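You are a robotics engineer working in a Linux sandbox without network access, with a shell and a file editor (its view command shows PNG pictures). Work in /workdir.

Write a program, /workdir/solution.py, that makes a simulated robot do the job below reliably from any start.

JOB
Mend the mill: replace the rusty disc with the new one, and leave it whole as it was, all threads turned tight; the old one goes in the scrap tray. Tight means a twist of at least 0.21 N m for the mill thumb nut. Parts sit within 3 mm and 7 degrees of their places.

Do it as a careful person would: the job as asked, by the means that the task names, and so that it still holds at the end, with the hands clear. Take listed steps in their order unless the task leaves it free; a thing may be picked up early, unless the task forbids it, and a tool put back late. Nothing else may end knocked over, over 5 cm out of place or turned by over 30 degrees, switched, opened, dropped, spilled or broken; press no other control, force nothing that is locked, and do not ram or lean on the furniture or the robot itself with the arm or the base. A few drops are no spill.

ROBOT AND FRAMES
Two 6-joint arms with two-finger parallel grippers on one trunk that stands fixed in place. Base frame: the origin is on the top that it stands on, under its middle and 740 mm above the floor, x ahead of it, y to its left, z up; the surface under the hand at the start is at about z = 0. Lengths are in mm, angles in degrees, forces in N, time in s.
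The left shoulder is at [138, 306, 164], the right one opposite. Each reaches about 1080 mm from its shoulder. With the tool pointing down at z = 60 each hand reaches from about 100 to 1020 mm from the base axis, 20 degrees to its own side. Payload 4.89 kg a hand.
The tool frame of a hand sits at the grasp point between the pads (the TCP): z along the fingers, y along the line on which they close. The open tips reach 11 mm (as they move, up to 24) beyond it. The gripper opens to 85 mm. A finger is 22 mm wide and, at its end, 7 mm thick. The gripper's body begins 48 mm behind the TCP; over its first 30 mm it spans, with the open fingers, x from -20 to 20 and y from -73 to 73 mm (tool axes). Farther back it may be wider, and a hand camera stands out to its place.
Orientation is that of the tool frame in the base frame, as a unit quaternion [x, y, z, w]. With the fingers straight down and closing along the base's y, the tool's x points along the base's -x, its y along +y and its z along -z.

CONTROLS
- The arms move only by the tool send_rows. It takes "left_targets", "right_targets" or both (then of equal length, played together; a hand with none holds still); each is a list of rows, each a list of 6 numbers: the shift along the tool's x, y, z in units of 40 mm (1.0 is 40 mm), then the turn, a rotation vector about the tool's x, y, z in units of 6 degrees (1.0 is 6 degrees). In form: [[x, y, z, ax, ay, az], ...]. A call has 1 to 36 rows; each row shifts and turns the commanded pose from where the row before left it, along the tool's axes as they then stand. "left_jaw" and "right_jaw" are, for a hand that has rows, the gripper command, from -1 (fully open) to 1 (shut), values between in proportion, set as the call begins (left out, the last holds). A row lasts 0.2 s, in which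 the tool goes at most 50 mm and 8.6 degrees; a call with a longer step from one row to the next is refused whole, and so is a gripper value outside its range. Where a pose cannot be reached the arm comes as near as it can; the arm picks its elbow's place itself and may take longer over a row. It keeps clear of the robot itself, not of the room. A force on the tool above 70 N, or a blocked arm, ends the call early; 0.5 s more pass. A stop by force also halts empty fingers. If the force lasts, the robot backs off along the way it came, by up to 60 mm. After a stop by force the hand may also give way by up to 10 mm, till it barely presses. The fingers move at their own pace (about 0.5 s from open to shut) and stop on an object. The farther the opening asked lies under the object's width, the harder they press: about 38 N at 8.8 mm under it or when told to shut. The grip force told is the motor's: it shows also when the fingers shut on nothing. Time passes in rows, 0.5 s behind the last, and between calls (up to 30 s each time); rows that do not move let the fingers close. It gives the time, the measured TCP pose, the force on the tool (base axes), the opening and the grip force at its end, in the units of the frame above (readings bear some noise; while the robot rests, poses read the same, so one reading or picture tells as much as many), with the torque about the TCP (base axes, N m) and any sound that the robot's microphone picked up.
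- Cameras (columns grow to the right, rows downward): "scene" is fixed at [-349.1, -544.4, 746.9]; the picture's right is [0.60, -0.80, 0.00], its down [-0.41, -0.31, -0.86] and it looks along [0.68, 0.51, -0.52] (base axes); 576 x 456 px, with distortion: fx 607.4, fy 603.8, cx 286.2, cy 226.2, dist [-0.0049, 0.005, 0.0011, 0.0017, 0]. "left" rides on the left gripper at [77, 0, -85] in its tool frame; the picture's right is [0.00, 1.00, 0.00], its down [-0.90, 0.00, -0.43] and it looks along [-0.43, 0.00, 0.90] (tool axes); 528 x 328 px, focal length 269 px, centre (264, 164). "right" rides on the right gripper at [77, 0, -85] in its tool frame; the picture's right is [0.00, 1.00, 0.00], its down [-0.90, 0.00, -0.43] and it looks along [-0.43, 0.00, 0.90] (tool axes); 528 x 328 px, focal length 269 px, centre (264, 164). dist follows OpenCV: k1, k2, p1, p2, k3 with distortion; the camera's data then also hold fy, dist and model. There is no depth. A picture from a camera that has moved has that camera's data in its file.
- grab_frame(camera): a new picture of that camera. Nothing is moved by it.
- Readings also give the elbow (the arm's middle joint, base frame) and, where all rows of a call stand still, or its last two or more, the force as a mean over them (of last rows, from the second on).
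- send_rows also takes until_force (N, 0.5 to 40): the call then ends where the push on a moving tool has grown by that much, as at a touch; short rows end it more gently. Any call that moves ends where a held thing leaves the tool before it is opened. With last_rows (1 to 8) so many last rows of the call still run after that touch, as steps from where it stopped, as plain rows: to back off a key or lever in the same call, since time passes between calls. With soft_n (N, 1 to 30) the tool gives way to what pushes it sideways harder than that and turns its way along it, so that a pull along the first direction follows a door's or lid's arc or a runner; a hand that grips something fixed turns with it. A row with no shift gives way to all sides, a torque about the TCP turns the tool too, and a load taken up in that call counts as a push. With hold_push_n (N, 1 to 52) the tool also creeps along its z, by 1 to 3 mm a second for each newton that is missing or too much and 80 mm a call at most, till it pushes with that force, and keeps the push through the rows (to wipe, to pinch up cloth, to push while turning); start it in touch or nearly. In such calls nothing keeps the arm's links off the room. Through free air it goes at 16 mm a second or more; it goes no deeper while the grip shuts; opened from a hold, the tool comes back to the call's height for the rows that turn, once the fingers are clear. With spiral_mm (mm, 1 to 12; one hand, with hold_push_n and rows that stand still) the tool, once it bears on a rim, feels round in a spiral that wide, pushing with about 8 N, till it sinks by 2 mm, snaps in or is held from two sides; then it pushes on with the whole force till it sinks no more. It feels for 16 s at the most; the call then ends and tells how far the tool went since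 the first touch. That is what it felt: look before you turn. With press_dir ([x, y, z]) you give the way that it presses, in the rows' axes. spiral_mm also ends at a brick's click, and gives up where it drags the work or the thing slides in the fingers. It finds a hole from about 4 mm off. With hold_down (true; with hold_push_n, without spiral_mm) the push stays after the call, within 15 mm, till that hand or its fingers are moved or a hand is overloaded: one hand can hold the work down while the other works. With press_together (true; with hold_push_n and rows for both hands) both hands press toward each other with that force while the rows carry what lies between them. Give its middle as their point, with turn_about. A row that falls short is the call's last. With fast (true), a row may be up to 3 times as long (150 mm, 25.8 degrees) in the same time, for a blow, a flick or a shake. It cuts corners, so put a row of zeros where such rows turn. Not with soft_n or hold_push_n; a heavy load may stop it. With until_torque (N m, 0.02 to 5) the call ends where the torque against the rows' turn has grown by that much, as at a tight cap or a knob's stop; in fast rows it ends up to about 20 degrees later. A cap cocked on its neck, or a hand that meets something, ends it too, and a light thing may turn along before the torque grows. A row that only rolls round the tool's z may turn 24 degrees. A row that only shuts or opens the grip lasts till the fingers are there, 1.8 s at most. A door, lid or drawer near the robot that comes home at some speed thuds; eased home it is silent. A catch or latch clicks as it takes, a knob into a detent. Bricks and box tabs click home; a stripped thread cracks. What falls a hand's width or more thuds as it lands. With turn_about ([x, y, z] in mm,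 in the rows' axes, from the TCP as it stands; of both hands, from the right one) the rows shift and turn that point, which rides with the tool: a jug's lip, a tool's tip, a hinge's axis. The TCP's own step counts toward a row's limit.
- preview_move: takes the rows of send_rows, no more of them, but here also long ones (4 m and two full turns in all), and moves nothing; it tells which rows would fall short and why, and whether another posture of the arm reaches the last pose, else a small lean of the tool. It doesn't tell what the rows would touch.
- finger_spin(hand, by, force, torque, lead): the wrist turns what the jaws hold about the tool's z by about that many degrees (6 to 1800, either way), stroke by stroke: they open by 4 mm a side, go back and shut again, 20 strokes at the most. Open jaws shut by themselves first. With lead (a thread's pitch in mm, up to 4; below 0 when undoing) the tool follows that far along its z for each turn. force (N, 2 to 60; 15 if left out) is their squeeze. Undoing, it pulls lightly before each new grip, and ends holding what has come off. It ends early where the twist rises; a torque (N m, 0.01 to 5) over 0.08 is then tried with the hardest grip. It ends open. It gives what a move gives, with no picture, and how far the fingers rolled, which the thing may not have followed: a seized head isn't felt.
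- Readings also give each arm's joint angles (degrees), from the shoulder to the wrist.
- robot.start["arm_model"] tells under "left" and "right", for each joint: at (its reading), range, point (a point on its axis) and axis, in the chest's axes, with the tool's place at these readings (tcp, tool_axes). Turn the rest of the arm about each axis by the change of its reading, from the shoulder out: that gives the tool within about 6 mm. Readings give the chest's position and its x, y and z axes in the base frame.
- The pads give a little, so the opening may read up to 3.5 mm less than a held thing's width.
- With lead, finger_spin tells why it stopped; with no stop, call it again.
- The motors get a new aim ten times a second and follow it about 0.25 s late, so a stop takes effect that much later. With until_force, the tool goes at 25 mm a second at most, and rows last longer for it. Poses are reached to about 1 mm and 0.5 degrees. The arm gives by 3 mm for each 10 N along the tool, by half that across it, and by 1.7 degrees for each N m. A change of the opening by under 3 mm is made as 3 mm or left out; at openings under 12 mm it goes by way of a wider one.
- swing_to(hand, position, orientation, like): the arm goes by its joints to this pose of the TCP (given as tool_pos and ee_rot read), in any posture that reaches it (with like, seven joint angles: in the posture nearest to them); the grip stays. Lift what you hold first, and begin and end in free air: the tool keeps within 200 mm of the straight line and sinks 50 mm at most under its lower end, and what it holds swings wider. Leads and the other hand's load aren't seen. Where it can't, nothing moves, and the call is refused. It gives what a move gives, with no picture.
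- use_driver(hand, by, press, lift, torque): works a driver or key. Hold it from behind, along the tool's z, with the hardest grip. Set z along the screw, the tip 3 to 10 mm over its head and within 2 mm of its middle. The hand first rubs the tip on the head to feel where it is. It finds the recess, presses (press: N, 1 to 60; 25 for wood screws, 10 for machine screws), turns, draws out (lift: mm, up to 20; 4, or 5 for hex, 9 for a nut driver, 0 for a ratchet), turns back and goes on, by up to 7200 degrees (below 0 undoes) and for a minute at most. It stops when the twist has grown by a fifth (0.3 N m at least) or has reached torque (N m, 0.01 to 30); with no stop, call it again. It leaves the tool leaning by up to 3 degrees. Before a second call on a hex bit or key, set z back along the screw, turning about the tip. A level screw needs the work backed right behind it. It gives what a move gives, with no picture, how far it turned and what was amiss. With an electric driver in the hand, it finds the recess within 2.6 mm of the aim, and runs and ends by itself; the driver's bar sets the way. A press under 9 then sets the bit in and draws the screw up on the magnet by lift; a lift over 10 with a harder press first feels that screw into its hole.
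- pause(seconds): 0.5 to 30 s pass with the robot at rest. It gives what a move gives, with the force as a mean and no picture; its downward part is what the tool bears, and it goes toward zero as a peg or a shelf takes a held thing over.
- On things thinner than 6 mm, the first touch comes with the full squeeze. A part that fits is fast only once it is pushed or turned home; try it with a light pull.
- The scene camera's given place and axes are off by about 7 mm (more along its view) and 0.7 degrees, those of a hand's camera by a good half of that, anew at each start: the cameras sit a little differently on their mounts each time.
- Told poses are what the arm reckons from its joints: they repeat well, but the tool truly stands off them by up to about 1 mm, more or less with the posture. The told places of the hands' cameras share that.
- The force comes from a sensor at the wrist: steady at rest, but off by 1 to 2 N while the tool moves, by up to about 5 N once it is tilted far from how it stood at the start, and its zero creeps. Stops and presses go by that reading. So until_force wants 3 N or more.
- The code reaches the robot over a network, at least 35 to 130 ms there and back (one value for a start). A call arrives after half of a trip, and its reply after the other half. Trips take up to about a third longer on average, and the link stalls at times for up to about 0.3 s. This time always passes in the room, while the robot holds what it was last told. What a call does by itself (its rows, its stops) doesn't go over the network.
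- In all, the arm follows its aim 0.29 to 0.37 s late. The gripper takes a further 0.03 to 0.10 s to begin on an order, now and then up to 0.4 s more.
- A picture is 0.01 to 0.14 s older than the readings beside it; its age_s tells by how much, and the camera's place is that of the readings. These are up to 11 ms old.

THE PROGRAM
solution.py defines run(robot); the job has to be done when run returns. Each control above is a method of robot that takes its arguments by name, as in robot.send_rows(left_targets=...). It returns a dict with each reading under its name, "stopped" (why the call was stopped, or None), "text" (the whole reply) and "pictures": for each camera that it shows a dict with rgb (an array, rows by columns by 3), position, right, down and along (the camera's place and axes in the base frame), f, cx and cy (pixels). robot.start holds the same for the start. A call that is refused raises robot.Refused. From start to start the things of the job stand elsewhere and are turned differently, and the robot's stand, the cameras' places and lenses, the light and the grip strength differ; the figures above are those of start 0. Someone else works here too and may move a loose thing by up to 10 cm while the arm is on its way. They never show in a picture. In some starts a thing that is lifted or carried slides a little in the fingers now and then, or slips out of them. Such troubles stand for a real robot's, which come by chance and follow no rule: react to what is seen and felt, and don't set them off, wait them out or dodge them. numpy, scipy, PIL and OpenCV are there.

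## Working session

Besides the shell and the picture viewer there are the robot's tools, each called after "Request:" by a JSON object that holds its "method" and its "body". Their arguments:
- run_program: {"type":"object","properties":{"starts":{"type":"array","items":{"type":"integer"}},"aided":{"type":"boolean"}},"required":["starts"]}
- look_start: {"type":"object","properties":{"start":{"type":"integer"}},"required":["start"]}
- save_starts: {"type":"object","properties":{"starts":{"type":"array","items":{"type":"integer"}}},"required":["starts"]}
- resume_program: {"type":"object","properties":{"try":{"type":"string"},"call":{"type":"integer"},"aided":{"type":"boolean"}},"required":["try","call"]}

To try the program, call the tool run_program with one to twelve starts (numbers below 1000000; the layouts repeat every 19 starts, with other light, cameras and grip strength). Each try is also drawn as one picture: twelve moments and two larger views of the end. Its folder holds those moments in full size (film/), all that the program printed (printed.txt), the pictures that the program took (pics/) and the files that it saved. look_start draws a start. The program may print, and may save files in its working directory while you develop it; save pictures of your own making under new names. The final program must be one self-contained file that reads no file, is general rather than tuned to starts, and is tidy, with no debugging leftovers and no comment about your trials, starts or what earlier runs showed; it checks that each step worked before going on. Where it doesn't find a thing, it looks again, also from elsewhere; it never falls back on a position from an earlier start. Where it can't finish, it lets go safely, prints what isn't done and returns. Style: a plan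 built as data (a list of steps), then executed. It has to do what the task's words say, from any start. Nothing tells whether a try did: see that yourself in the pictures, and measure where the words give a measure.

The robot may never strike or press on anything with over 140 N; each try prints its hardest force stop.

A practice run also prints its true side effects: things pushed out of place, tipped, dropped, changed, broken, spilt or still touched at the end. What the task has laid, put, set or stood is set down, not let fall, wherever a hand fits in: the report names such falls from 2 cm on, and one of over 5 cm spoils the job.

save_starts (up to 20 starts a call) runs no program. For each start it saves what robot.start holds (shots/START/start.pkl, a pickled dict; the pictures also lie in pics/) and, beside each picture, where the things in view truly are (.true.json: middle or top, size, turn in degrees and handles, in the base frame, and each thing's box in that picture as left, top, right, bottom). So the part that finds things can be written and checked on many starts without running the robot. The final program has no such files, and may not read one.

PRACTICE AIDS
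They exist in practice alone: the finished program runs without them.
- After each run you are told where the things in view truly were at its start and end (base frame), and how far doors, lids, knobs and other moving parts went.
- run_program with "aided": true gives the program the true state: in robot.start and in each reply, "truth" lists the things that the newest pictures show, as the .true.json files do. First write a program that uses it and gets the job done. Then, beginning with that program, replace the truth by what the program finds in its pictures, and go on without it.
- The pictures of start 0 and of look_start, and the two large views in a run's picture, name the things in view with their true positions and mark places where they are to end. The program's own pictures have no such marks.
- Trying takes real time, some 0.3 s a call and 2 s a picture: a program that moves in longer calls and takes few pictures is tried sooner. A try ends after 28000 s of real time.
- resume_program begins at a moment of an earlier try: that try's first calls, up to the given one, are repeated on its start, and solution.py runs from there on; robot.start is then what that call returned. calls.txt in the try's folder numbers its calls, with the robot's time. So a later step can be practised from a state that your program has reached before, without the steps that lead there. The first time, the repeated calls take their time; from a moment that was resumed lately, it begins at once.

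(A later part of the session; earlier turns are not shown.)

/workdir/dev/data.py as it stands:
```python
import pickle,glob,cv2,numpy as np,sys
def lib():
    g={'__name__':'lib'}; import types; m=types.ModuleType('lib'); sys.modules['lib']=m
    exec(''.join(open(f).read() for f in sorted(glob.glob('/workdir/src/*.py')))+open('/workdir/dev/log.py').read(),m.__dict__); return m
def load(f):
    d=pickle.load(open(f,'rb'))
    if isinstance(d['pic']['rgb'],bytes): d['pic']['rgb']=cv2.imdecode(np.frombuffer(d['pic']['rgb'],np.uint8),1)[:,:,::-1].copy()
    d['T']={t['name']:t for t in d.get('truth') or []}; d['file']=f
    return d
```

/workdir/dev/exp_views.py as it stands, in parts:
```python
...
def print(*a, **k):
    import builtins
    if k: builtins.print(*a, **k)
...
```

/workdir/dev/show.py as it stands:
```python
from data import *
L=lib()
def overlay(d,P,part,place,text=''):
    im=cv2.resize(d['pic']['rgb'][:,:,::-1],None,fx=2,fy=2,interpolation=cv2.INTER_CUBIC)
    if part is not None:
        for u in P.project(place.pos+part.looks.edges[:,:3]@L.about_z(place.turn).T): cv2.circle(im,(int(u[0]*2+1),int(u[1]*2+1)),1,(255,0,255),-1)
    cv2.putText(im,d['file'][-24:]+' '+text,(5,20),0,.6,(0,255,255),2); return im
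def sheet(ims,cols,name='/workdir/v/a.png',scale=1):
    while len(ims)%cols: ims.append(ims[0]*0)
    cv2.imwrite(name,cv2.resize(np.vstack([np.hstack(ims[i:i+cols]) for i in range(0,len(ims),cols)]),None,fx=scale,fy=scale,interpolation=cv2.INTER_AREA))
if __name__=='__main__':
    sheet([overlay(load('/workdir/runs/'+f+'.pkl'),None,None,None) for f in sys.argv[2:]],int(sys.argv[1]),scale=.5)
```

```bash
cd /workdir/runs; sed -n 196,243p 031_start108/log.txt | grep -v "form[0-9]\|look<" | sed 's/the commanded pose now.*//' | cut -c1-170 | head -40; cd ../dev; python3 - <<'EOF'
from show import *
import glob
for f in sorted(glob.glob('/workdir/runs/031_start108/p*.pkl')):
    d=load(f)
    if 'scrap' in d['step'] and 'rusty disc' in d['T']: print(f[-8:],d['who'][1:3],d['T']['rusty disc']['centre'],d['T']['rusty disc']['tilt']); 
    if int(f[-7:-4])>24: break
EOF
```

```text
228 t354 jaws<shut_on<take_from_mill [269.4, 135.2, 213.6] yaw 90.2 tilt 33.2 F [0.2, 1.0, -1.0] T 0.06 w 72.4  
229 t361 feel<shut_on<take_from_mill [269.5, 134.0, 71.0] yaw 90.2 tilt 33.2 F [0.3, 1.2, -0.5] T 0.07 w 72.4  
230 t362 move_along<move<settle [269.5, 134.1, 71.1] yaw 90.2 tilt 33.2 F [0.6, 1.3, -0.6] T 0.08 w 72.4  
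231 t363 move_along<move<settle [269.6, 133.9, 69.8] yaw 90.2 tilt 33.2 F [0.2, 1.1, -0.7] T 0.05 w 72.4  
232 t364 move_along<move<settle [269.7, 135.5, 70.9] yaw 90.3 tilt 32.7 F [0.0, 1.0, -1.2] T 0.02 w 72.4  
233 t366 jaws<shut_on<take_from_mill [269.5, 135.2, 71.1] yaw 90.1 tilt 32.7 F [0.2, 0.7, -0.9] T 0.03 w 55.9  
235 t371 feel<travel<set_down [269.8, 135.0, 173.2] yaw 90.1 tilt 32.8 F [0.0, 0.8, -0.8] T -0.01 w 8.0 stopped in row 21 : the held thing left the tool {'heard': 'thud'}
   # TROUBLE the part slipped out of the fingers
236 t372 jaws<fingers_empty<recover [269.8, 135.0, 173.2] yaw 90.1 tilt 32.8 F [-0.7, 0.9, 0.6] T 0.11 w 8.0  
237 t374 move_along<move<let_go [269.8, 135.0, 173.2] yaw 90.0 tilt 32.8 F [1.6, -0.9, -2.5] T 0.15 w 8.0  
238 t376 jaws<let_go<recover [269.9, 135.3, 174.5] yaw 90.1 tilt 32.8 F [0.0, 0.6, -0.9] T 0.01 w 72.8  
239 t377 move_along<move<let_go [269.6, 135.2, 223.8] yaw 90.1 tilt 32.8 F [0.4, 0.8, -0.8] T 0.04 w 72.8  
240 t378 jaws<withdraw<recover [269.6, 135.2, 223.5] yaw 90.1 tilt 32.8 F [0.2, 0.5, -1.0] T 0.03 w 85.2  
241 t379 move_along<move<withdraw [269.6, 135.1, 239.7] yaw 90.1 tilt 32.8 F [0.5, 0.6, -1.6] T 0.03 w 85.2  
243 t386 move_along<travel<sight [330.5, 438.2, 240.6] yaw -89.7 tilt 0.2 F [-0.6, 0.2, -0.5] T 0.02 w 85.2  
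245 PIC p017 ['sight', 'find'] 
   # LOCATE scrap tray q 0.59 at [329.6 439.5] 0 reach 150 known 0.5 0.1 err [-0.4 -0.5  0. ] 0.0 tilt 0
246 t393 move_along<travel<shut_on [269.6, 135.4, 212.6] yaw 89.8 tilt 33.1 F [-0.4, 0.8, -0.4] T 0.0 w 85.2  
247 t394 jaws<shut_on<take_from_mill [269.5, 135.4, 212.8] yaw 89.7 tilt 32.9 F [-0.3, 0.8, -0.6] T 0.01 w 72.4  
248 t402 feel<shut_on<take_from_mill [269.2, 133.4, 70.3] yaw 89.7 tilt 32.9 F [0.7, 0.5, -0.6] T 0.07 w 72.4  
249 t403 move_along<move<settle [269.3, 133.3, 70.4] yaw 89.7 tilt 32.9 F [0.5, 0.8, -0.9] T 0.06 w 72.4  
250 t404 move_along<move<settle [269.9, 134.6, 70.2] yaw 90.3 tilt 32.9 F [0.4, 1.0, -1.0] T 0.05 w 72.4  
251 t405 jaws<shut_on<take_from_mill [269.8, 134.5, 70.3] yaw 90.2 tilt 32.9 F [0.5, 0.9, -0.5] T 0.01 w 55.3  
253 t412 feel<travel<set_down [270.0, 134.5, 215.6] yaw 90.3 tilt 32.9 F [0.3, 0.4, -4.0] T 0.05 w 55.3  
254 t415 move_along<travel<set_down [330.3, 433.7, 69.8] yaw 90.0 tilt 32.9 F [-0.1, 0.4, -3.9] T 0.01 w 55.3  
255 t419 feel<set_down<scrap [329.8, 434.0, 26.2] yaw 90.0 tilt 32.9 F [0.7, 0.8, -3.6] T 0.09 w 55.3 stopped in row 16 : FORCE; 
256 t420 move_along<move<let_go [329.9, 434.0, 26.4] yaw 90.0 tilt 32.9 F [0.5, 1.0, -3.7] T 0.09 w 55.3  
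257 t421 jaws<let_go<set_down [329.9, 434.0, 26.4] yaw 90.0 tilt 32.9 F [0.3, 0.8, -0.9] T 0.06 w 72.1  
258 t422 move_along<move<let_go [330.0, 434.1, 61.1] yaw 90.0 tilt 32.9 F [0.3, 0.9, -1.1] T 0.05 w 72.1  
260 t425 move_along<travel<sight [330.7, 438.6, 240.6] yaw 89.8 tilt 0.1 F [-0.1, 0.4, -0.8] T 0.02 w 72.1  
262 PIC p018 ['sight', 'find'] 
   # LOCATE rusty disc q 0.51 at [332.7 439.9] 20 reach 150 known 3.0 20.5 err [-0.3 -0.1 -4. ] -0.5 tilt 0
263 t431 move_along<travel<guesses [331.4, -151.0, 428.8] yaw -0.2 tilt 15.1 F [-0.3, 0.2, -1.1] T 0.03 w 72.1  
265 PIC p019 ['guesses', 'find'] 
   # LOCATE rusty disc q 0.08 at [ 277.  -509.6] 90 reach 450 known 950.0 -90.0 err [ -56.  -949.6   -4. ] 69.0 tilt 0 (not in view)
266 t437 move_along<travel<guesses [329.6, 250.0, 429.2] yaw 0.0 tilt 15.1 F [-0.8, 0.6, -0.5] T 0.03 w 72.1  
268 PIC p020 ['guesses', 'find'] 
   # LOCATE rusty disc q 0.39 at [333.7 439.8] 22 reach 450 known 4.0 21.5 err [ 0.7 -0.2 -4. ] 0.5 tilt 0
269 t441 move_along<travel<guesses [440.4, 290.4, 429.4] yaw -0.0 tilt 10.2 F [-0.3, 0.6, -1.0] T 0.05 w 72.1  
271 PIC p021 ['guesses', 'find'] 
p016.pkl ['sight', 'find'] [270.0, 140.0, 54.0] 0
p017.pkl ['sight', 'find'] [270.0, 140.0, 61.0] 0
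p018.pkl ['sight', 'find'] [333.0, 440.0, 12.0] 0
p020.pkl ['guesses', 'find'] [333.0, 440.0, 12.0] 0
p021.pkl ['guesses', 'find'] [333.0, 440.0, 12.0] 0
p022.pkl ['guesses', 'find'] [333.0, 440.0, 12.0] 0
p023.pkl ['guesses', 'find'] [333.0, 440.0, 12.0] 0
p024.pkl ['sight', 'find'] [333.0, 440.0, 12.0] 0
p025.pkl ['sight', 'take_from_bench'] [333.0, 440.0, 12.0] 0
```

```bash
cd /workdir/runs && sed -n 240,375p 031_start101/log.txt | grep -v "form[0-9]\|look<\|move<thread\|jaws<\|move<settle" | sed 's/the commanded pose now.*//; s/stopped in row//; s/move_along<//' | cut -c1-135
```

```text
279 t474 travel<thread_on [386.8, -27.7, 201.6] yaw -90.4 tilt 0.3 F [0.2, -0.9, -0.4] T 0.0 w 0.0  16 : the held thing left the tool 
   # TROUBLE the part slipped out of the fingers
281 t476 move<let_go [386.9, -27.7, 201.6] yaw -90.4 tilt 0.2 F [0.5, -0.7, -0.8] T -0.01 w 0.0  
283 t479 move<let_go [386.8, -27.2, 222.5] yaw -90.4 tilt 0.2 F [0.3, 0.0, -0.6] T -0.01 w 60.3  
285 t481 move<withdraw [386.8, -27.1, 240.1] yaw -90.4 tilt 0.2 F [0.1, -0.1, -0.8] T 0.0 w 74.4  
287 t482 travel<sight [386.8, -27.1, 240.0] yaw -90.4 tilt 0.2 F [-0.1, 0.0, -1.0] T -0.01 w 74.4  
289 PIC p025 ['sight', 'take_from_bench'] 
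   # LOCATE auger q 0.44 at [394.3  15. ] 42 reach 150 known 43.3 -17.3 err [-0.7 -1.   0. ] 27.2 tilt 0
291 t486 travel<sight [395.0, 14.7, 240.2] yaw -90.3 tilt 0.3 F [0.3, -0.2, -0.5] T 0.01 w 74.4  
293 PIC p026 ['sight', 'sight'] 
   # LOCATE auger q 0.52 at [394.3  15.5] 17 reach 150 known 43.8 17.7 err [-0.7 -0.5  0. ] 2.2 tilt 0
   # BEST_GRIP (-90, 0.0, '', -90, 12)
295 t489 travel<shut_on [394.0, 15.4, 110.3] yaw -90.4 tilt 0.1 F [-0.4, 0.6, -0.7] T 0.02 w 74.4  
297 t494 feel<shut_on<take_from_bench [394.0, 15.3, 67.3] yaw -90.4 tilt 0.1 F [-0.1, 0.3, -0.9] T 0.01 w 60.3  
300 t499 travel<thread_on [369.2, -110.7, 285.3] yaw -90.4 tilt 0.1 F [0.5, 0.3, -2.4] T -0.02 w 27.8  
302 PIC p027 ['slide', 'check_hold'] HELD auger off [-0.4  0.5  0.3] turn 22.4 tilt 0
   # SLIDE auger turn 25 rise -0.6
304 t507 feel<thread_on<put_on [370.2, -110.3, 152.0] yaw -90.4 tilt 0.2 F [-0.6, -0.1, 0.7] T 0.0 w 27.8  26 : FORCE; 
305 t508 feel<thread_on<put_on [370.2, -110.5, 151.7] yaw -90.3 tilt 0.2 F [0.7, -1.4, 0.3] T 0.01 w 27.8  3 : FORCE; 
307 PIC p028 ['slide', 'check_hold'] HELD auger off [-0.4 -0.1 -0.2] turn 22.3 tilt 0
   # SLIDE auger turn 0 rise 2.6
310 t513 feel<thread_on<put_on [370.2, -110.5, 151.6] yaw -89.8 tilt 0.2 F [0.1, -0.5, 0.6] T -0.01 w 27.8  4 : FORCE; 
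312 PIC p029 ['slide', 'check_hold'] HELD auger off [-0.5 -0.2 -0.1] turn 22.8 tilt 0
   # SLIDE auger turn 18 rise 1.4
315 t518 feel<thread_on<put_on [370.1, -110.9, 151.0] yaw -102.3 tilt 0.1 F [0.2, -0.7, -0.3] T 0.0 w 27.8  3 : FORCE; 
317 PIC p030 ['slide', 'check_hold'] HELD auger off [-0.9 -0.3  0.5] turn 22.3 tilt 0
   # SLIDE auger turn -21 rise 0.1
320 t524 feel<thread_on<put_on [370.4, -110.7, 151.3] yaw -75.3 tilt 0.3 F [-0.5, 0.2, 0.9] T 0.0 w 27.8  4 : FORCE; 
322 PIC p031 ['slide', 'check_hold'] HELD auger off [-0.2  0.1  0.1] turn 22.3 tilt 0
   # SLIDE auger turn 23 rise 1.9
325 t529 feel<thread_on<put_on [369.9, -110.8, 150.6] yaw -101.3 tilt 0.2 F [0.7, -0.5, 0.5] T -0.01 w 27.8  4 : FORCE; 
327 PIC p032 ['slide', 'check_hold'] HELD auger off [-0.7  0.1  0.9] turn 22.3 tilt 1
   # SLIDE auger turn 21 rise 1.2
330 t534 feel<thread_on<put_on [369.5, -110.8, 150.6] yaw -123.2 tilt 0.0 F [-0.6, -0.3, 0.8] T 0.02 w 27.8  3 : FORCE; 
332 PIC p033 ['slide', 'check_hold'] HELD auger off [-0.9 -0.   0.9] turn 22.2 tilt 1
   # SLIDE auger turn 0 rise 2.0
335 t541 feel<thread_on<put_on [370.3, -110.6, 150.8] yaw -72.0 tilt 0.1 F [-0.3, -0.2, 0.0] T 0.01 w 27.8  4 : FORCE; 
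337 PIC p034 ['slide', 'check_hold'] HELD auger off [-0.7 -0.1  0.7] turn 22.2 tilt 1
   # SLIDE auger turn 28 rise 2.2
   # TROUBLE the auger does not go home
   # FREE_SPOT (array([ 90., 450.]), 0)
343 t552 feel<travel<set_down [369.6, -110.6, 258.2] yaw -136.1 tilt 0.2 F [0.3, -0.4, -1.3] T -0.01 w 27.8  
344 t557 travel<set_down [460.1, 339.8, 110.1] yaw -90.3 tilt 0.2 F [-0.3, -0.7, -1.0] T 0.0 w 27.8  
345 t561 feel<set_down<recover [460.3, 339.9, 66.9] yaw -90.4 tilt 0.3 F [-0.3, -0.3, 0.5] T 0.01 w 27.8  17 : FORCE; 
346 t562 move<let_go [460.2, 340.1, 67.4] yaw -90.4 tilt 0.3 F [0.3, -0.3, -1.1] T 0.01 w 27.8  
348 t565 move<let_go [460.4, 340.1, 120.0] yaw -90.3 tilt 0.3 F [-0.5, -0.4, -0.1] T 0.0 w 60.3  
350 t568 move<withdraw [459.7, 340.0, 240.1] yaw -90.3 tilt 0.3 F [-0.3, 0.0, -0.8] T -0.02 w 74.4  
352 t569 travel<sight [459.8, 340.1, 239.9] yaw -90.3 tilt 0.2 F [0.2, 0.0, -1.1] T -0.02 w 74.4  
354 PIC p035 ['sight', 'take_from_bench'] 
   # LOCATE auger q 0.48 at [460.  340.8] 37 reach 150 known 1.0 -23.0 err [-0.  -0.2  0. ] 14.6 tilt 0
   # BEST_GRIP (-90, 0.0, '', -90, 12)
356 t572 travel<shut_on [460.2, 339.4, 110.1] yaw -90.4 tilt 0.2 F [-0.3, -0.1, 0.2] T 0.01 w 74.4  
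358 t576 feel<shut_on<take_from_bench [461.0, 339.6, 66.9] yaw -90.3 tilt 0.3 F [0.8, 0.3, -0.4] T 0.02 w 59.9  
362 t581 travel<thread_on [450.9, 294.4, 124.7] yaw -90.3 tilt 0.5 F [0.1, -0.5, -1.2] T 0.0 w 0.0  4 : the held thing left the tool 
   # TROUBLE the part slipped out of the fingers
364 t584 move<let_go [450.9, 294.1, 125.8] yaw -90.3 tilt 0.4 F [0.0, -0.3, -0.8] T -0.01 w 0.0  
366 t586 move<let_go [450.9, 294.2, 145.5] yaw -90.3 tilt 0.3 F [0.8, 0.0, -0.9] T -0.01 w 60.3  
368 t589 move<withdraw [450.4, 294.2, 239.6] yaw -90.3 tilt 0.3 F [0.9, -0.3, -1.2] T -0.01 w 74.4  
370 t590 travel<sight [450.6, 293.9, 240.6] yaw -90.3 tilt 0.3 F [0.6, -0.3, -1.1] T -0.01 w 74.4  
372 PIC p036 ['sight', 'take_from_bench'] 
   # LOCATE auger q 0.47 at [461.5 341.2] 24 reach 150 known 48.2 24.6 err [0.5 0.2 0. ] 2.2 tilt 0
374 t594 travel<sight [461.4, 341.5, 239.6] yaw -90.3 tilt 0.2 F [-0.2, -0.1, 0.0] T 0.01 w 74.4  
376 PIC p037 ['sight', 'sight'] 
   # LOCATE auger q 0.49 at [460.7 340.9] 9 reach 150 known 47.8 9.7 err [-0.3 -0.1  0. ] -12.6 tilt 0
   # BEST_GRIP (-90, 0.0, '', -90, 12)
378 t597 travel<shut_on [460.9, 340.8, 109.7] yaw -90.3 tilt 0.1 F [0.3, -0.1, -0.4] T 0.01 w 74.4  
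380 t602 feel<shut_on<take_from_bench [461.2, 341.1, 66.9] yaw -90.3 tilt 0.1 F [-0.1, 0.1, 0.0] T 0.0 w 60.3  
383 t609 travel<thread_on [369.5, -110.3, 285.0] yaw -90.3 tilt 0.1 F [0.5, 0.6, -1.6] T 0.0 w 27.8  
385 PIC p038 ['slide', 'check_hold'] HELD auger off [-0.2  0.4 -2.4] turn 22.3 tilt 0
   # SLIDE auger turn 20 rise -2.4
387 t617 feel<thread_on<put_on [369.8, -110.2, 154.0] yaw -90.3 tilt 0.1 F [0.4, -0.3, 0.5] T 0.01 w 27.8  26 : FORCE; 
388 t619 feel<thread_on<put_on [369.7, -110.1, 153.3] yaw -90.3 tilt 0.2 F [0.7, -1.1, -1.4] T -0.01 w 27.8  3 : FORCE; 
390 PIC p039 ['slide', 'check_hold'] HELD auger off [-0.   0.3 -2.1] turn 22.3 tilt 1
   # SLIDE auger turn 16 rise 0.9
393 t624 feel<thread_on<put_on [369.6, -110.4, 152.0] yaw -106.0 tilt 0.2 F [0.2, -0.2, -0.4] T 0.0 w 27.8  4 : FORCE; 
395 PIC p040 ['slide', 'check_hold'] HELD auger off [-0.5  0.4 -1.6] turn 22.0 tilt 1
   # SLIDE auger turn 6 rise -0.1
398 t629 feel<thread_on<put_on [369.9, -110.4, 153.0] yaw -90.4 tilt 0.3 F [0.2, -0.4, 0.3] T 0.02 w 27.8  4 : FORCE; 
400 PIC p041 ['slide', 'check_hold'] HELD auger off [-0.4  0.1 -1.5] turn 22.3 tilt 1
   # SLIDE auger turn 15 rise 1.8
403 t635 feel<thread_on<put_on [369.8, -110.5, 146.6] yaw -111.1 tilt 0.2 F [-0.3, 1.1, 0.0] T 0.01 w 27.8  4 : FORCE; 
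404 t636 move<let_go [369.8, -110.5, 147.1] yaw -111.1 tilt 0.2 F [0.6, 0.4, -1.4] T 0.01 w 27.8  
406 t638 move<let_go [369.7, -110.4, 223.2] yaw -111.1 tilt 0.2 F [0.6, -0.4, -0.5] T -0.02 w 60.3  
   # STEP put on the hopper
408 t646 travel<sight [611.8, 368.9, 240.0] yaw 89.5 tilt 0.4 F [-0.1, -0.7, -0.4] T 0.0 w 59.9  
410 PIC p042 ['sight', 'take_from_bench'] 
```

```bash
cd /workdir; wc -l src/*.py; cat src/d_job.py
```

```text
  247 src/a_arm.py
  303 src/b_see.py
  229 src/c_parts.py
  554 src/d_job.py
 1333 total


# ---------------------------------------------------------------- the work

class Mender:
    """The steps of the job. Each one can be begun again after `recover`, wherever its part has got to."""

    def __init__(self, robot):
        self.robot = robot
        self.arm = Arm(robot, "left")
        self.right_arm = Arm(robot, "right")
        self.mount = np.zeros(6)
        self.bench = Bench()
        self.mill = None         # the foot of the spindle
        self.wall = np.inf       # how far ahead the arm may go
        self.mounted = {}        # the places of the parts on the mill
        self.lying = {}          # those of the loose things on the bench
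        self.mill_grips = {}     # how each part is held on the mill
        self.held = None         # the part in the fingers
        self.grip = None         # how it lies there
        self.misses = []         # the poses in which the fingers failed to get a part

    def others(self, part=None):
        """The places of all things but this part."""
        places = {**self.lying, **self.mounted}
        return {other: places[other] for other in places if not part or other.name != part.name}

    def forget(self, part):
        self.mounted.pop(part, None)
        self.lying = {other: place for other, place in self.lying.items() if other.name != part.name}

    def main_grip(self, part):
        return self.mill_grips.get(part) or part.grips[0]

    # -- moving

    def bulk(self, pose):
        """Balls round the end of the arm and round what it holds."""
        return self.arm.balls(pose, self.arm.width) + ([self.grip.ball(self.held, pose)] if self.held else [])

    def past_wall(self, pose):
        return max(0, *(middle[0] + radius - self.wall for middle, radius in self.arm.balls(pose)))

    def clear_over(self, poses):
        """These poses, drawn back from the wall and brought to the lowest height at which the hand passes freely."""
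        bench, floor = self.bench.with_parts(self.others()), 0 if self.held else HOVER
        poses = [replace(pose, pos=pose.pos - vec(self.past_wall(pose), 0)) for pose in poses]
        return [pose.at_height(max(pose.pos[2] + bench.rise(self.bulk(pose)), floor)) for pose in poses]

    def route(self, target):
        """Straight up, across no higher than need be, and straight down to the target."""
        line = [self.arm.aim, *self.arm.way_to(target, 20)]
        start, end = line[0], line[-1]
        if apart(start.pos, end.pos) < 30 and math.hypot(end.yaw - start.yaw, end.lean - start.lean) < 20:
            return spaced(line, STRIDE)
        across, steps = self.clear_over(line), np.arange(len(line))
        lowest = np.array([pose.pos[2] for pose in across])
        lowest[[0, -1]] = np.maximum(lowest[[0, -1]], (start.pos[2], end.pos[2]))
        heights = (lowest - 30 * np.abs(steps - steps[:, None])).max(axis=1)
        return spaced([start, *(pose.at_height(z) for pose, z in zip(across, heights)), end], STRIDE)

    def reaches(self, target):
        return not self.past_wall(target) and self.arm.can_follow(self.route(target))

    def travel(self, target):
        """Goes to the target. A held part is first drawn gently off the spindle."""
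        arm = self.arm
        rise = SPINDLE_TOP + 12 - self.underside() if self.held and self.over_spindle() else 0
        if rise > 0 and arm.feel(arm.aim.raised(rise), 30, step=5):
            raise Trouble(f"the {self.held.name} does not come off")
        arm.move_along(self.route(target))

    # -- looking

    def look(self):
        self.arm.send([Arm.STILL])
        return Picture(self.robot.grab_frame(camera="left")["pictures"]["left"], self.mount)

    def bench_views(self):
        return [Pose(self.mill.pos + shift, 0, -10) for shift in BENCH_VIEWS]

    def recognise(self, picture, part, near, reach):
        """How and where the part lies in the picture, and how sure that is: from 1 on, it is sure.

        As far as the picture bears out what was known, that holds.
        """
        finds = []
        for form in (part, *(form for form in FALLEN if form.name == part.name)):
            place, quality = locate(picture, form, near, reach)
            known = self.lying.get(form)
            if known and abs(nearest(place.turn - known.turn, 0, form.period)) <= form.doubt:
                place = replace(place, turn=known.turn)
            if known and apart(place.pos, known.pos) < 2.5 and quality > 0.5 * form.sure:
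                return form, replace(place, pos=known.pos), 1
            taken = any(apart(place.pos, other.pos) < 15 for other in self.others(part).values())
            finds.append((form, place, 0 if taken else quality / form.sure))
        return max(finds, key=lambda find: find[2])

    def guesses(self, part):
        """Where the part may be: at its last place, or wherever a wide view of the bench suggests it."""
        yield from [place.pos for form, place in self.lying.items() if form.name == part.name]
        for view in WIDE_VIEWS + self.bench_views():
            self.travel(view)
            picture = self.look()
            _, place, sureness = self.recognise(picture, part, picture.target, 450)
            if sureness > 0.6:
                yield place.pos

    def sight(self, part, near, again=False):
        """Looks for the part from above this point; tells how and where it lies, or None."""
        yaw = self.mill.turn + self.mill_grips.get(part, LEANING_GRIPS[0]).yaw
        views = self.clear_over([Pose(near + shift, yaw) for shift in (vec(0, 0), vec(90, 0), vec(90, 90))])
        view = next(filter(self.reaches, views), None)
        if not view:
            return None
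        self.travel(view)
        picture = self.look()
        self.bench.add(picture)
        form, place, sureness = self.recognise(picture, part, near, 150)
        if sureness > 0.6 and apart(place.pos, near) > 30 and not again:
            return self.sight(part, place.pos, again=True)
        return (form, place) if sureness >= 1 else None

    def sightings(self, part):
        return filter(None, (self.sight(part, near) for near in self.guesses(part)))

    def find(self, part):
        for form, place in self.sightings(part):
            self.forget(part)
            self.lying[form] = place
            return place
        raise Trouble(f"the {part.name} is not to be seen")

    def slide(self):
        """How far the held part is seen to have risen and turned in the fingers."""
        pose = self.arm.pose
        return slide_of(self.look(), self.held, self.grip.place(pose), pose)

    def check_hold(self):
        rise, turn = self.slide()
        if abs(rise) > SLIDE:
            raise Trouble(f"the {self.held.name} has slid in the fingers")
        return rise, turn

    # -- taking up

    def underside(self):
        return self.grip.place(self.arm.pose).pos[2]

    def shut_on(self, part, pose, top):
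        """Feels down from above that height and shuts the fingers; tells whether they have the part."""
        arm = self.arm
        self.travel(pose.at_height(top + 35))
        arm.jaws(part.opening)
        if arm.feel(pose, 6):
            if arm.pos[2] > pose.pos[2] + TRAY_FLOOR + 2:
                raise Trouble(f"the fingers met something on the way to the {part.name}")
            pose = pose.at_height(arm.pos[2] + 2)
        arm.settle(pose)
        arm.jaws(0)
        return abs(arm.width - part.width) < 3

    def hold(self, part, grip):
        self.forget(part)
        self.held, self.grip = (part.tips_to, grip.tipped) if grip.tipped else (part, grip)
        self.arm.least_width = self.arm.width - 4

    def best_grip(self, part, place):
        """The best grip on a lying part that the arm gets to, with its pose and the room for the hand; or None."""
        self.bench.cap(place.carry(part.looks.middle), part.looks.radius + 12, 0)
        bench, options = self.bench.with_parts(self.others(part)), []
        grips = part.grips if part.tips_to else [self.mill_grips[part]]
        for turn in np.arange(place.turn, place.turn + 359, part.period):
            for grip in (*grips, *part.spare_grips):
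                pose = grip.pose(replace(place, turn=turn))
                room = bench.room(self.arm.balls(pose, part.opening))
                detour = abs(nearest(turn - self.mill.turn, 0, 360))
                misses = sum(map(pose.resembles, self.misses))
                if room > (-25 if grip in part.spare_grips else -10):
                    options.append((grip.cost + 25 * misses + 0.05 * detour - 3 * room, grip, pose, room))
        options.sort(key=lambda option: option[0])
        return next(((grip, pose, room) for _, grip, pose, room in options if self.reaches(pose)), None)

    def take_from_bench(self, part):
        for form, place in self.sightings(part):
            choice = self.best_grip(form, place)
            if choice:
                grip, pose, room = choice
                self.forget(part)
                self.lying[form] = place
                self.misses.append(pose)
                fits = self.shut_on(form, pose, form.height if room > 0 else SPINDLE_TOP)
                if not (fits or grip in form.spare_grips and 5 < self.arm.width < form.width):
                    raise Trouble(f"the fingers did not get the {part.name}")
                self.misses.pop()
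                return self.hold(form, grip)
        if part in self.lying and apart(self.lying[part].pos, self.mill.pos) < 100:
            self.forget(part)
            self.mounted[part] = self.rest_of(part)
        raise Trouble(f"the {part.name} is not to be found within reach")

    def take_from_mill(self, part):
        grip = self.mill_grips[part]
        if not self.shut_on(part, grip.pose(self.mounted[part]), SPINDLE_TOP):
            self.forget(part)
            self.lying[part] = self.mill
            raise Trouble(f"the {part.name} is not on the mill")
        self.hold(part, grip)

    def pick(self, part):
        """Gets hold of the part wherever it is."""
        if part in self.mounted:
            self.take_from_mill(part)
        elif self.held is not part:
            self.take_from_bench(part)

    def fetch(self, part):
        """Gets hold of the part in the grip that fits on the mill. If it lies awkwardly, it is laid out anew first."""
        for _ in range(5):
            self.take_from_bench(part)
            if self.grip is self.mill_grips[part]:
                return
            self.set_down(self.free_spot(near=self.arm.pos))
        raise Trouble(f"the {part.name} keeps lying awkwardly")

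    # -- putting down

    def over_spindle(self):
        return apart(self.grip.place(self.arm.pose).pos, self.mill.pos) < 15

    def rest_of(self, part):
        """Where a part comes to rest when it is let down over the spindle."""
        return self.mill.raised(part.seat + (THREAD if part is NUT else 0))

    def let_go(self):
        """Opens the fingers and draws them clear, noting where that leaves the part."""
        arm, part = self.arm, self.held
        place = self.grip.place(arm.pose)
        if self.over_spindle():
            self.mounted[part] = replace(self.rest_of(part), turn=place.turn if part is NUT else self.mill.turn)
        else:
            self.lying[part] = replace(place, pos=vec(*place.pos[:2]))
        self.held, arm.least_width = None, 0
        arm.move(arm.aim.at_height(arm.pos[2] + 0.6))
        arm.jaws(part.opening)
        top = SPINDLE_TOP if part in self.mounted else part.height
        arm.move(arm.aim.at_height(max(top + 45, arm.pos[2] + 20)))

    def set_down(self, place):
        """Lowers the held part till it bears on what lies under it, and lets go."""
        pose = self.grip.pose(place)
        self.travel(pose.raised(CLEARANCE))
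        if not self.arm.feel(pose.raised(-12), 5, step=3):
            raise Trouble(f"the {self.held.name} did not come to rest")
        if self.underside() > place.pos[2] + 12 and abs(self.slide()[0]) < SLIDE:
            self.bench.pile(place.pos, 40, self.underside())
            raise Trouble(f"something lies under the {self.held.name}")
        self.let_go()

    def free_spot(self, near=None):
        """A place on the bench with room for the held part and for the hand, now and when it comes back."""
        part, bench = self.held, self.bench.with_parts(self.others())
        near = self.mill.pos + vec(*part.aside) if near is None else near
        present = self.grip.place(self.arm.pose).turn

        def cost(place):
            askew, swing = nearest(place.turn - self.mill.turn, 0, part.period), nearest(place.turn - present, 0, 360)
            return math.dist(place.pos, near) + abs(askew) + 0.3 * abs(swing)

        def poses(place):
            return self.grip.pose(place), self.main_grip(part).pose(place.turned_near(self.mill.turn, part.period))

        def roomy(place):
            return bench.room([self.grip.ball(part, poses(place)[0])]) >= ROOM and all(
                bench.room(self.arm.balls(pose, part.opening)) >= ROOM and not self.past_wall(pose)
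                for pose in poses(place))

        spots = self.mill.pos + SPOTS
        reach = apart(spots, self.arm.base)
        spots = spots[(spots[:, 0] > 180) & (reach > 300) & (reach < 850) & (apart(spots, self.mill.pos) > 170)]
        places = [Place(spot, self.mill.turn + turn) for spot in spots for turn in range(0, 360, 45)]
        for place in islice(filter(roomy, sorted(places, key=cost)), 300):
            if all(map(self.reaches, poses(place))):
                return place
        raise Trouble(f"there is no room for the {part.name}")

    def thread_on(self):
        """Lowers the held part over the spindle till it is home, feeling for the hole and for the key."""
        arm, part = self.arm, self.held
        place = self.rest_of(part)
        above = self.grip.pose(place).raised(SPINDLE_TOP - place.pos[2])
        self.travel(above.raised(40))
        self.check_hold()
        arm.settle(above.raised(25))
        twists, spirals, pushed_up = [0, 6, -6, 12, -12, 18, -18], [5, 5, 5, 7], 0
        while twists and spirals:
            entered = self.underside() < SPINDLE_TOP - 14
            arm.feel(self.grip.pose(place).raised(-5), 12 if entered else 6, step=5)
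            gap = self.underside() + pushed_up - place.pos[2]
            if gap < 3.5:
                return
            if not entered and self.underside() < SPINDLE_TOP - 14:
                continue
            rise, turn = self.check_hold()
            if gap < part.key + 2.5:
                pushed_up = max(rise, 0)
                place = replace(place, turn=self.mill.turn - turn + twists.pop(0))
                arm.move(arm.aim.raised(part.key + 3 - gap))
                arm.move(self.grip.pose(place).at_height(arm.aim.pos[2]))
            else:
                arm.spiral(spirals.pop(0), 8)
                place = replace(place, pos=vec(*self.grip.place(arm.pose).pos[:2], place.pos[2]))
        raise Trouble(f"the {part.name} does not go home")

    def turn_true(self):
        """Turns the held part on its seat till it is seen to stand as it did at first."""
        arm, part = self.arm, self.held
        for _ in range(3):
            place = self.grip.place(arm.pose)
            error = nearest(place.turn + self.slide()[1] - self.mill.turn, 0, part.period)
            if abs(error) < 2.5:
                return
            arm.move(self.grip.pose(replace(place, turn=place.turn - error)).raised(0.5))
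        raise Trouble(f"the {part.name} sits turned")

    # -- the nut

    def grip_nut(self, stroke):
        """Shuts the fingers on the nut's flats, with the wrist wound back for that stroke."""
        arm, place = self.arm, self.mounted[NUT]
        self.travel(Pose(self.mill.pos + (SPINDLE_TOP + 45) * UP, arm.aim.yaw))
        grip = self.mill_grips[NUT]
        grip = replace(grip, yaw=nearest(grip.yaw, arm.aim.yaw - arm.wind - stroke / 2 - place.turn, NUT.period))
        arm.move(grip.pose(place).at_height(SPINDLE_TOP + 45))
        if not self.shut_on(NUT, grip.pose(place), SPINDLE_TOP):
            raise Trouble("the fingers did not get the thumb nut")
        return grip

    def turn_nut(self, stroke, **options):
        """Turns the nut along its thread; tells whether the stroke ran to its end."""
        arm, place = self.arm, self.mounted[NUT]
        before = arm.wind
        done = arm.roll(stroke, -PITCH * stroke / 360, **options)
        turned = stroke if done else arm.wind - before
        height = np.clip(place.pos[2] + PITCH * turned / 360, NUT.seat, NUT.seat + THREAD + PITCH)
        self.mounted[NUT] = Place(vec(*place.pos[:2], height), place.turn + turned)
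        return done

    def regrip_nut(self, grip, stroke):
        """Opens, winds the wrist back and shuts again; tells the new grip."""
        arm, grip = self.arm, replace(grip, yaw=grip.yaw - stroke)
        arm.jaws(42)
        arm.roll(-stroke)
        arm.settle(grip.pose(self.mounted[NUT]))
        arm.jaws(0)
        if abs(arm.width - NUT.width) > 3:
            raise Trouble("the fingers lost the thumb nut")
        return grip

    # -- the steps

    def clear_right_arm(self):
        for pose in [self.right_arm.aim.at_height(480), *RIGHT_ARM_WAY]:
            self.right_arm.move(pose)

    def find_mill(self):
        """Finds the mill, then looks at it from four sides, which also tells how the camera sits."""
        self.mount, pictures = np.zeros(6), []
        for view in WIDE_VIEWS:
            self.travel(view)
            pictures.append(self.look())
        mill, quality = max((locate(picture, MILL, picture.target, 400) for picture in pictures), key=lambda f: f[1])
        if quality > MILL.sure:
            self.travel(Pose(mill.pos + 310 * UP))
            pictures.append(self.look())
            mill, quality = locate(pictures[-1], MILL, mill.pos, 50)
        if quality < MILL.sure:
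            raise Trouble("the mill is not to be seen")
        for shift, yaw, lean in ((vec(0, 0, 225), 90, 0), (vec(0, 0, 225), -90, 0), (vec(30, 0, 280), 0, -20)):
            self.travel(Pose(mill.pos + shift, yaw, lean))
            pictures.append(self.look())
        mount, mill, misfit = calibrate(pictures[len(WIDE_VIEWS):], mill.turned_near(0, 360))
        if misfit > 0.8:
            raise Trouble("the views of the mill do not agree")
        self.mount, self.mill, self.wall = mount, mill, mill.pos[0] + WALL
        self.mounted = {part: mill.raised(part.seat) for part in STACK}
        for picture in pictures:
            picture.remount(mount)
            self.bench.add(picture)
        self.bench.cap(mill.pos, 115, HOUSING_TOP)
        self.bench.pile(mill.pos, 60, HOUSING_TOP)
        self.bench.pile(mill.pos, 15, SPINDLE_TOP)

    def survey(self):
        """Maps the free bench and finds the scrap tray."""
        for view in self.bench_views():
            self.travel(view)
            picture = self.look()
            self.bench.add(picture)
            tray, quality = locate(picture, TRAY, picture.target, 450)
            if quality > TRAY.sure and TRAY not in self.lying:
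                self.lying[TRAY] = tray.turned_near(self.mill.turn, TRAY.period)
        tray = self.lying.get(TRAY) or self.find(TRAY)
        self.bench.cap(tray.pos, TRAY.looks.radius + 15, 0)

    def choose_grips(self):
        """Picks for each part a grip that the arm reaches on the mill, if possible with play to either side."""
        for part in (*STACK, NEW_DISC):
            def reach(grip):
                places = [Place(self.mill.pos + part.seat * UP, self.mill.turn + twist) for twist in (0, 7, -7)]
                return [self.reaches(grip.pose(place)) for place in places]

            self.mill_grips[part] = max(part.grips, key=reach)

    def unscrew(self):
        """Undoes the nut till it follows a light pull."""
        arm = self.arm
        grip = self.grip_nut(STROKE)
        for _ in range(13):
            if not self.turn_nut(STROKE):
                raise Trouble("the thumb nut does not turn")
            near_end = self.mounted[NUT].pos[2] > NUT.seat + THREAD - 2 * PITCH
            if near_end and not arm.feel(arm.aim.raised(6), 7, step=2) and arm.width > NUT.width - 3:
                return self.hold(NUT, grip)
            grip = self.regrip_nut(grip, STROKE)
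        raise Trouble("the thumb nut does not come off its thread")

    def lay_aside(self, part):
        self.pick(part)
        self.set_down(self.free_spot())
        self.find(part)

    def scrap(self):
        tray = self.find(TRAY)
        self.pick(OLD_DISC)
        bench = self.bench.with_parts(self.others(TRAY))
        places = [Place(tray.pos + TRAY_FLOOR * UP, self.mill.turn + turn) for turn in (0, 45, -45, 90, -90, 135, 180)]
        places.sort(key=lambda place: -bench.room(self.arm.balls(self.grip.pose(place))[2:]))
        place = next((place for place in places if self.reaches(self.grip.pose(place))), None)
        if not place:
            raise Trouble("the scrap tray is out of reach")
        self.set_down(place)
        if apart(self.find(OLD_DISC).pos, self.find(TRAY).pos) > 30:
            raise Trouble("the rusty disc missed the scrap tray")

    def put_on(self, part):
        if part in self.mounted:
            self.lay_aside(part)
        self.fetch(part)
        self.thread_on()
        if part.spins:
            self.turn_true()
        self.let_go()

    def tighten(self):
        """Runs the nut down till the twist rises, then draws it tight by small turns."""
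        arm = self.arm
        grip = self.grip_nut(-STROKE)
        for _ in range(13):
            near_end = self.mounted[NUT].pos[2] < NUT.seat + 1.6 * PITCH
            if not self.turn_nut(-STROKE, step=9 if near_end else 22.5, until_torque=0.12):
                break
            grip = self.regrip_nut(grip, -STROKE)
        else:
            raise Trouble("the thumb nut does not take its thread")
        if arm.wind < -90:
            self.regrip_nut(grip, -90)
        for _ in range(15):
            if not self.turn_nut(-4, step=2) or arm.twist > TIGHT:
                break
        if arm.twist < TIGHT:
            raise Trouble("the thumb nut does not draw tight")
        self.withdraw()
        if self.mounted[NUT].pos[2] > NUT.seat + 2 * PITCH:
            raise Trouble("the thumb nut binds above its seat")

    def check_mill(self):
        self.travel(Pose(self.mill.pos + 310 * UP))
        place, quality = locate(self.look(), MILL, self.mill.pos, 20)
        self.travel(WIDE_VIEWS[-1])
        turned = abs(nearest(place.turn - self.mill.turn, 0, 360))
        if quality < MILL.sure or apart(place.pos, self.mill.pos) > 3 or turned > 7:
            raise Trouble("the mill does not look as it did")

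    # -- when something goes wrong

    def withdraw(self):
        """Opens the empty fingers a little and draws them straight up."""
        arm = self.arm
        arm.jaws(min(max(arm.width + 14, 35), 85))
        arm.move(arm.aim.at_height(max(arm.pos[2], HOVER)))

    def fingers_empty(self):
        self.arm.jaws(0)
        on_spindle = apart(self.arm.pos, self.mill.pos) < 15 and self.arm.pos[2] < SPINDLE_TOP + 25
        return self.arm.width < (11 if on_spindle else 3)

    def recover(self):
        """Leaves the hand empty, open and high up. A held part goes to a free spot or, failing that, straight down."""
        for tries_left in (3, 2, 1, 0):
            try:
                if self.held and self.fingers_empty():
                    self.let_go()
                elif self.held and tries_left > 1:
                    self.set_down(self.free_spot())
                elif self.held:
                    self.arm.feel(self.arm.aim.at_height(10), 5)
                    self.let_go()
                return self.withdraw()
            except Trouble:
                continue


PLAN = [
    ("move the right arm out of the way", Mender.clear_right_arm),
    ("find the mill", Mender.find_mill),
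    ("look over the bench", Mender.survey),
    ("choose how to hold the parts", Mender.choose_grips),
    ("undo the thumb nut", Mender.unscrew),
    ("take off the thumb nut", Mender.lay_aside, NUT),
    ("take off the crank", Mender.lay_aside, CRANK),
    ("take off the hopper", Mender.lay_aside, HOPPER),
    ("take off the auger", Mender.lay_aside, AUGER),
    ("take off the runner", Mender.lay_aside, RUNNER),
    ("put the rusty disc in the scrap tray", Mender.scrap),
    ("put on the new disc", Mender.put_on, NEW_DISC),
    ("put on the runner", Mender.put_on, RUNNER),
    ("put on the auger", Mender.put_on, AUGER),
    ("put on the hopper", Mender.put_on, HOPPER),
    ("put on the crank", Mender.put_on, CRANK),
    ("put on the thumb nut", Mender.put_on, NUT),
    ("screw the thumb nut tight", Mender.tighten),
    ("check the mill and draw the hand clear", Mender.check_mill),
]


def succeeds(mender, title, step, *arguments):
    for _ in range(ATTEMPTS):
        try:
            step(mender, *arguments)
            return True
        except Trouble as trouble:
            print(f"Could not {title}: {trouble}.")
            mender.recover()
    return False


def run(robot):
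    mender = Mender(robot)
    for number, step in enumerate(PLAN):
        if not succeeds(mender, *step):
            print("Not done: " + "; ".join(title for title, *_ in PLAN[number:]) + ".")
            return
    print("The mill is mended.")
```

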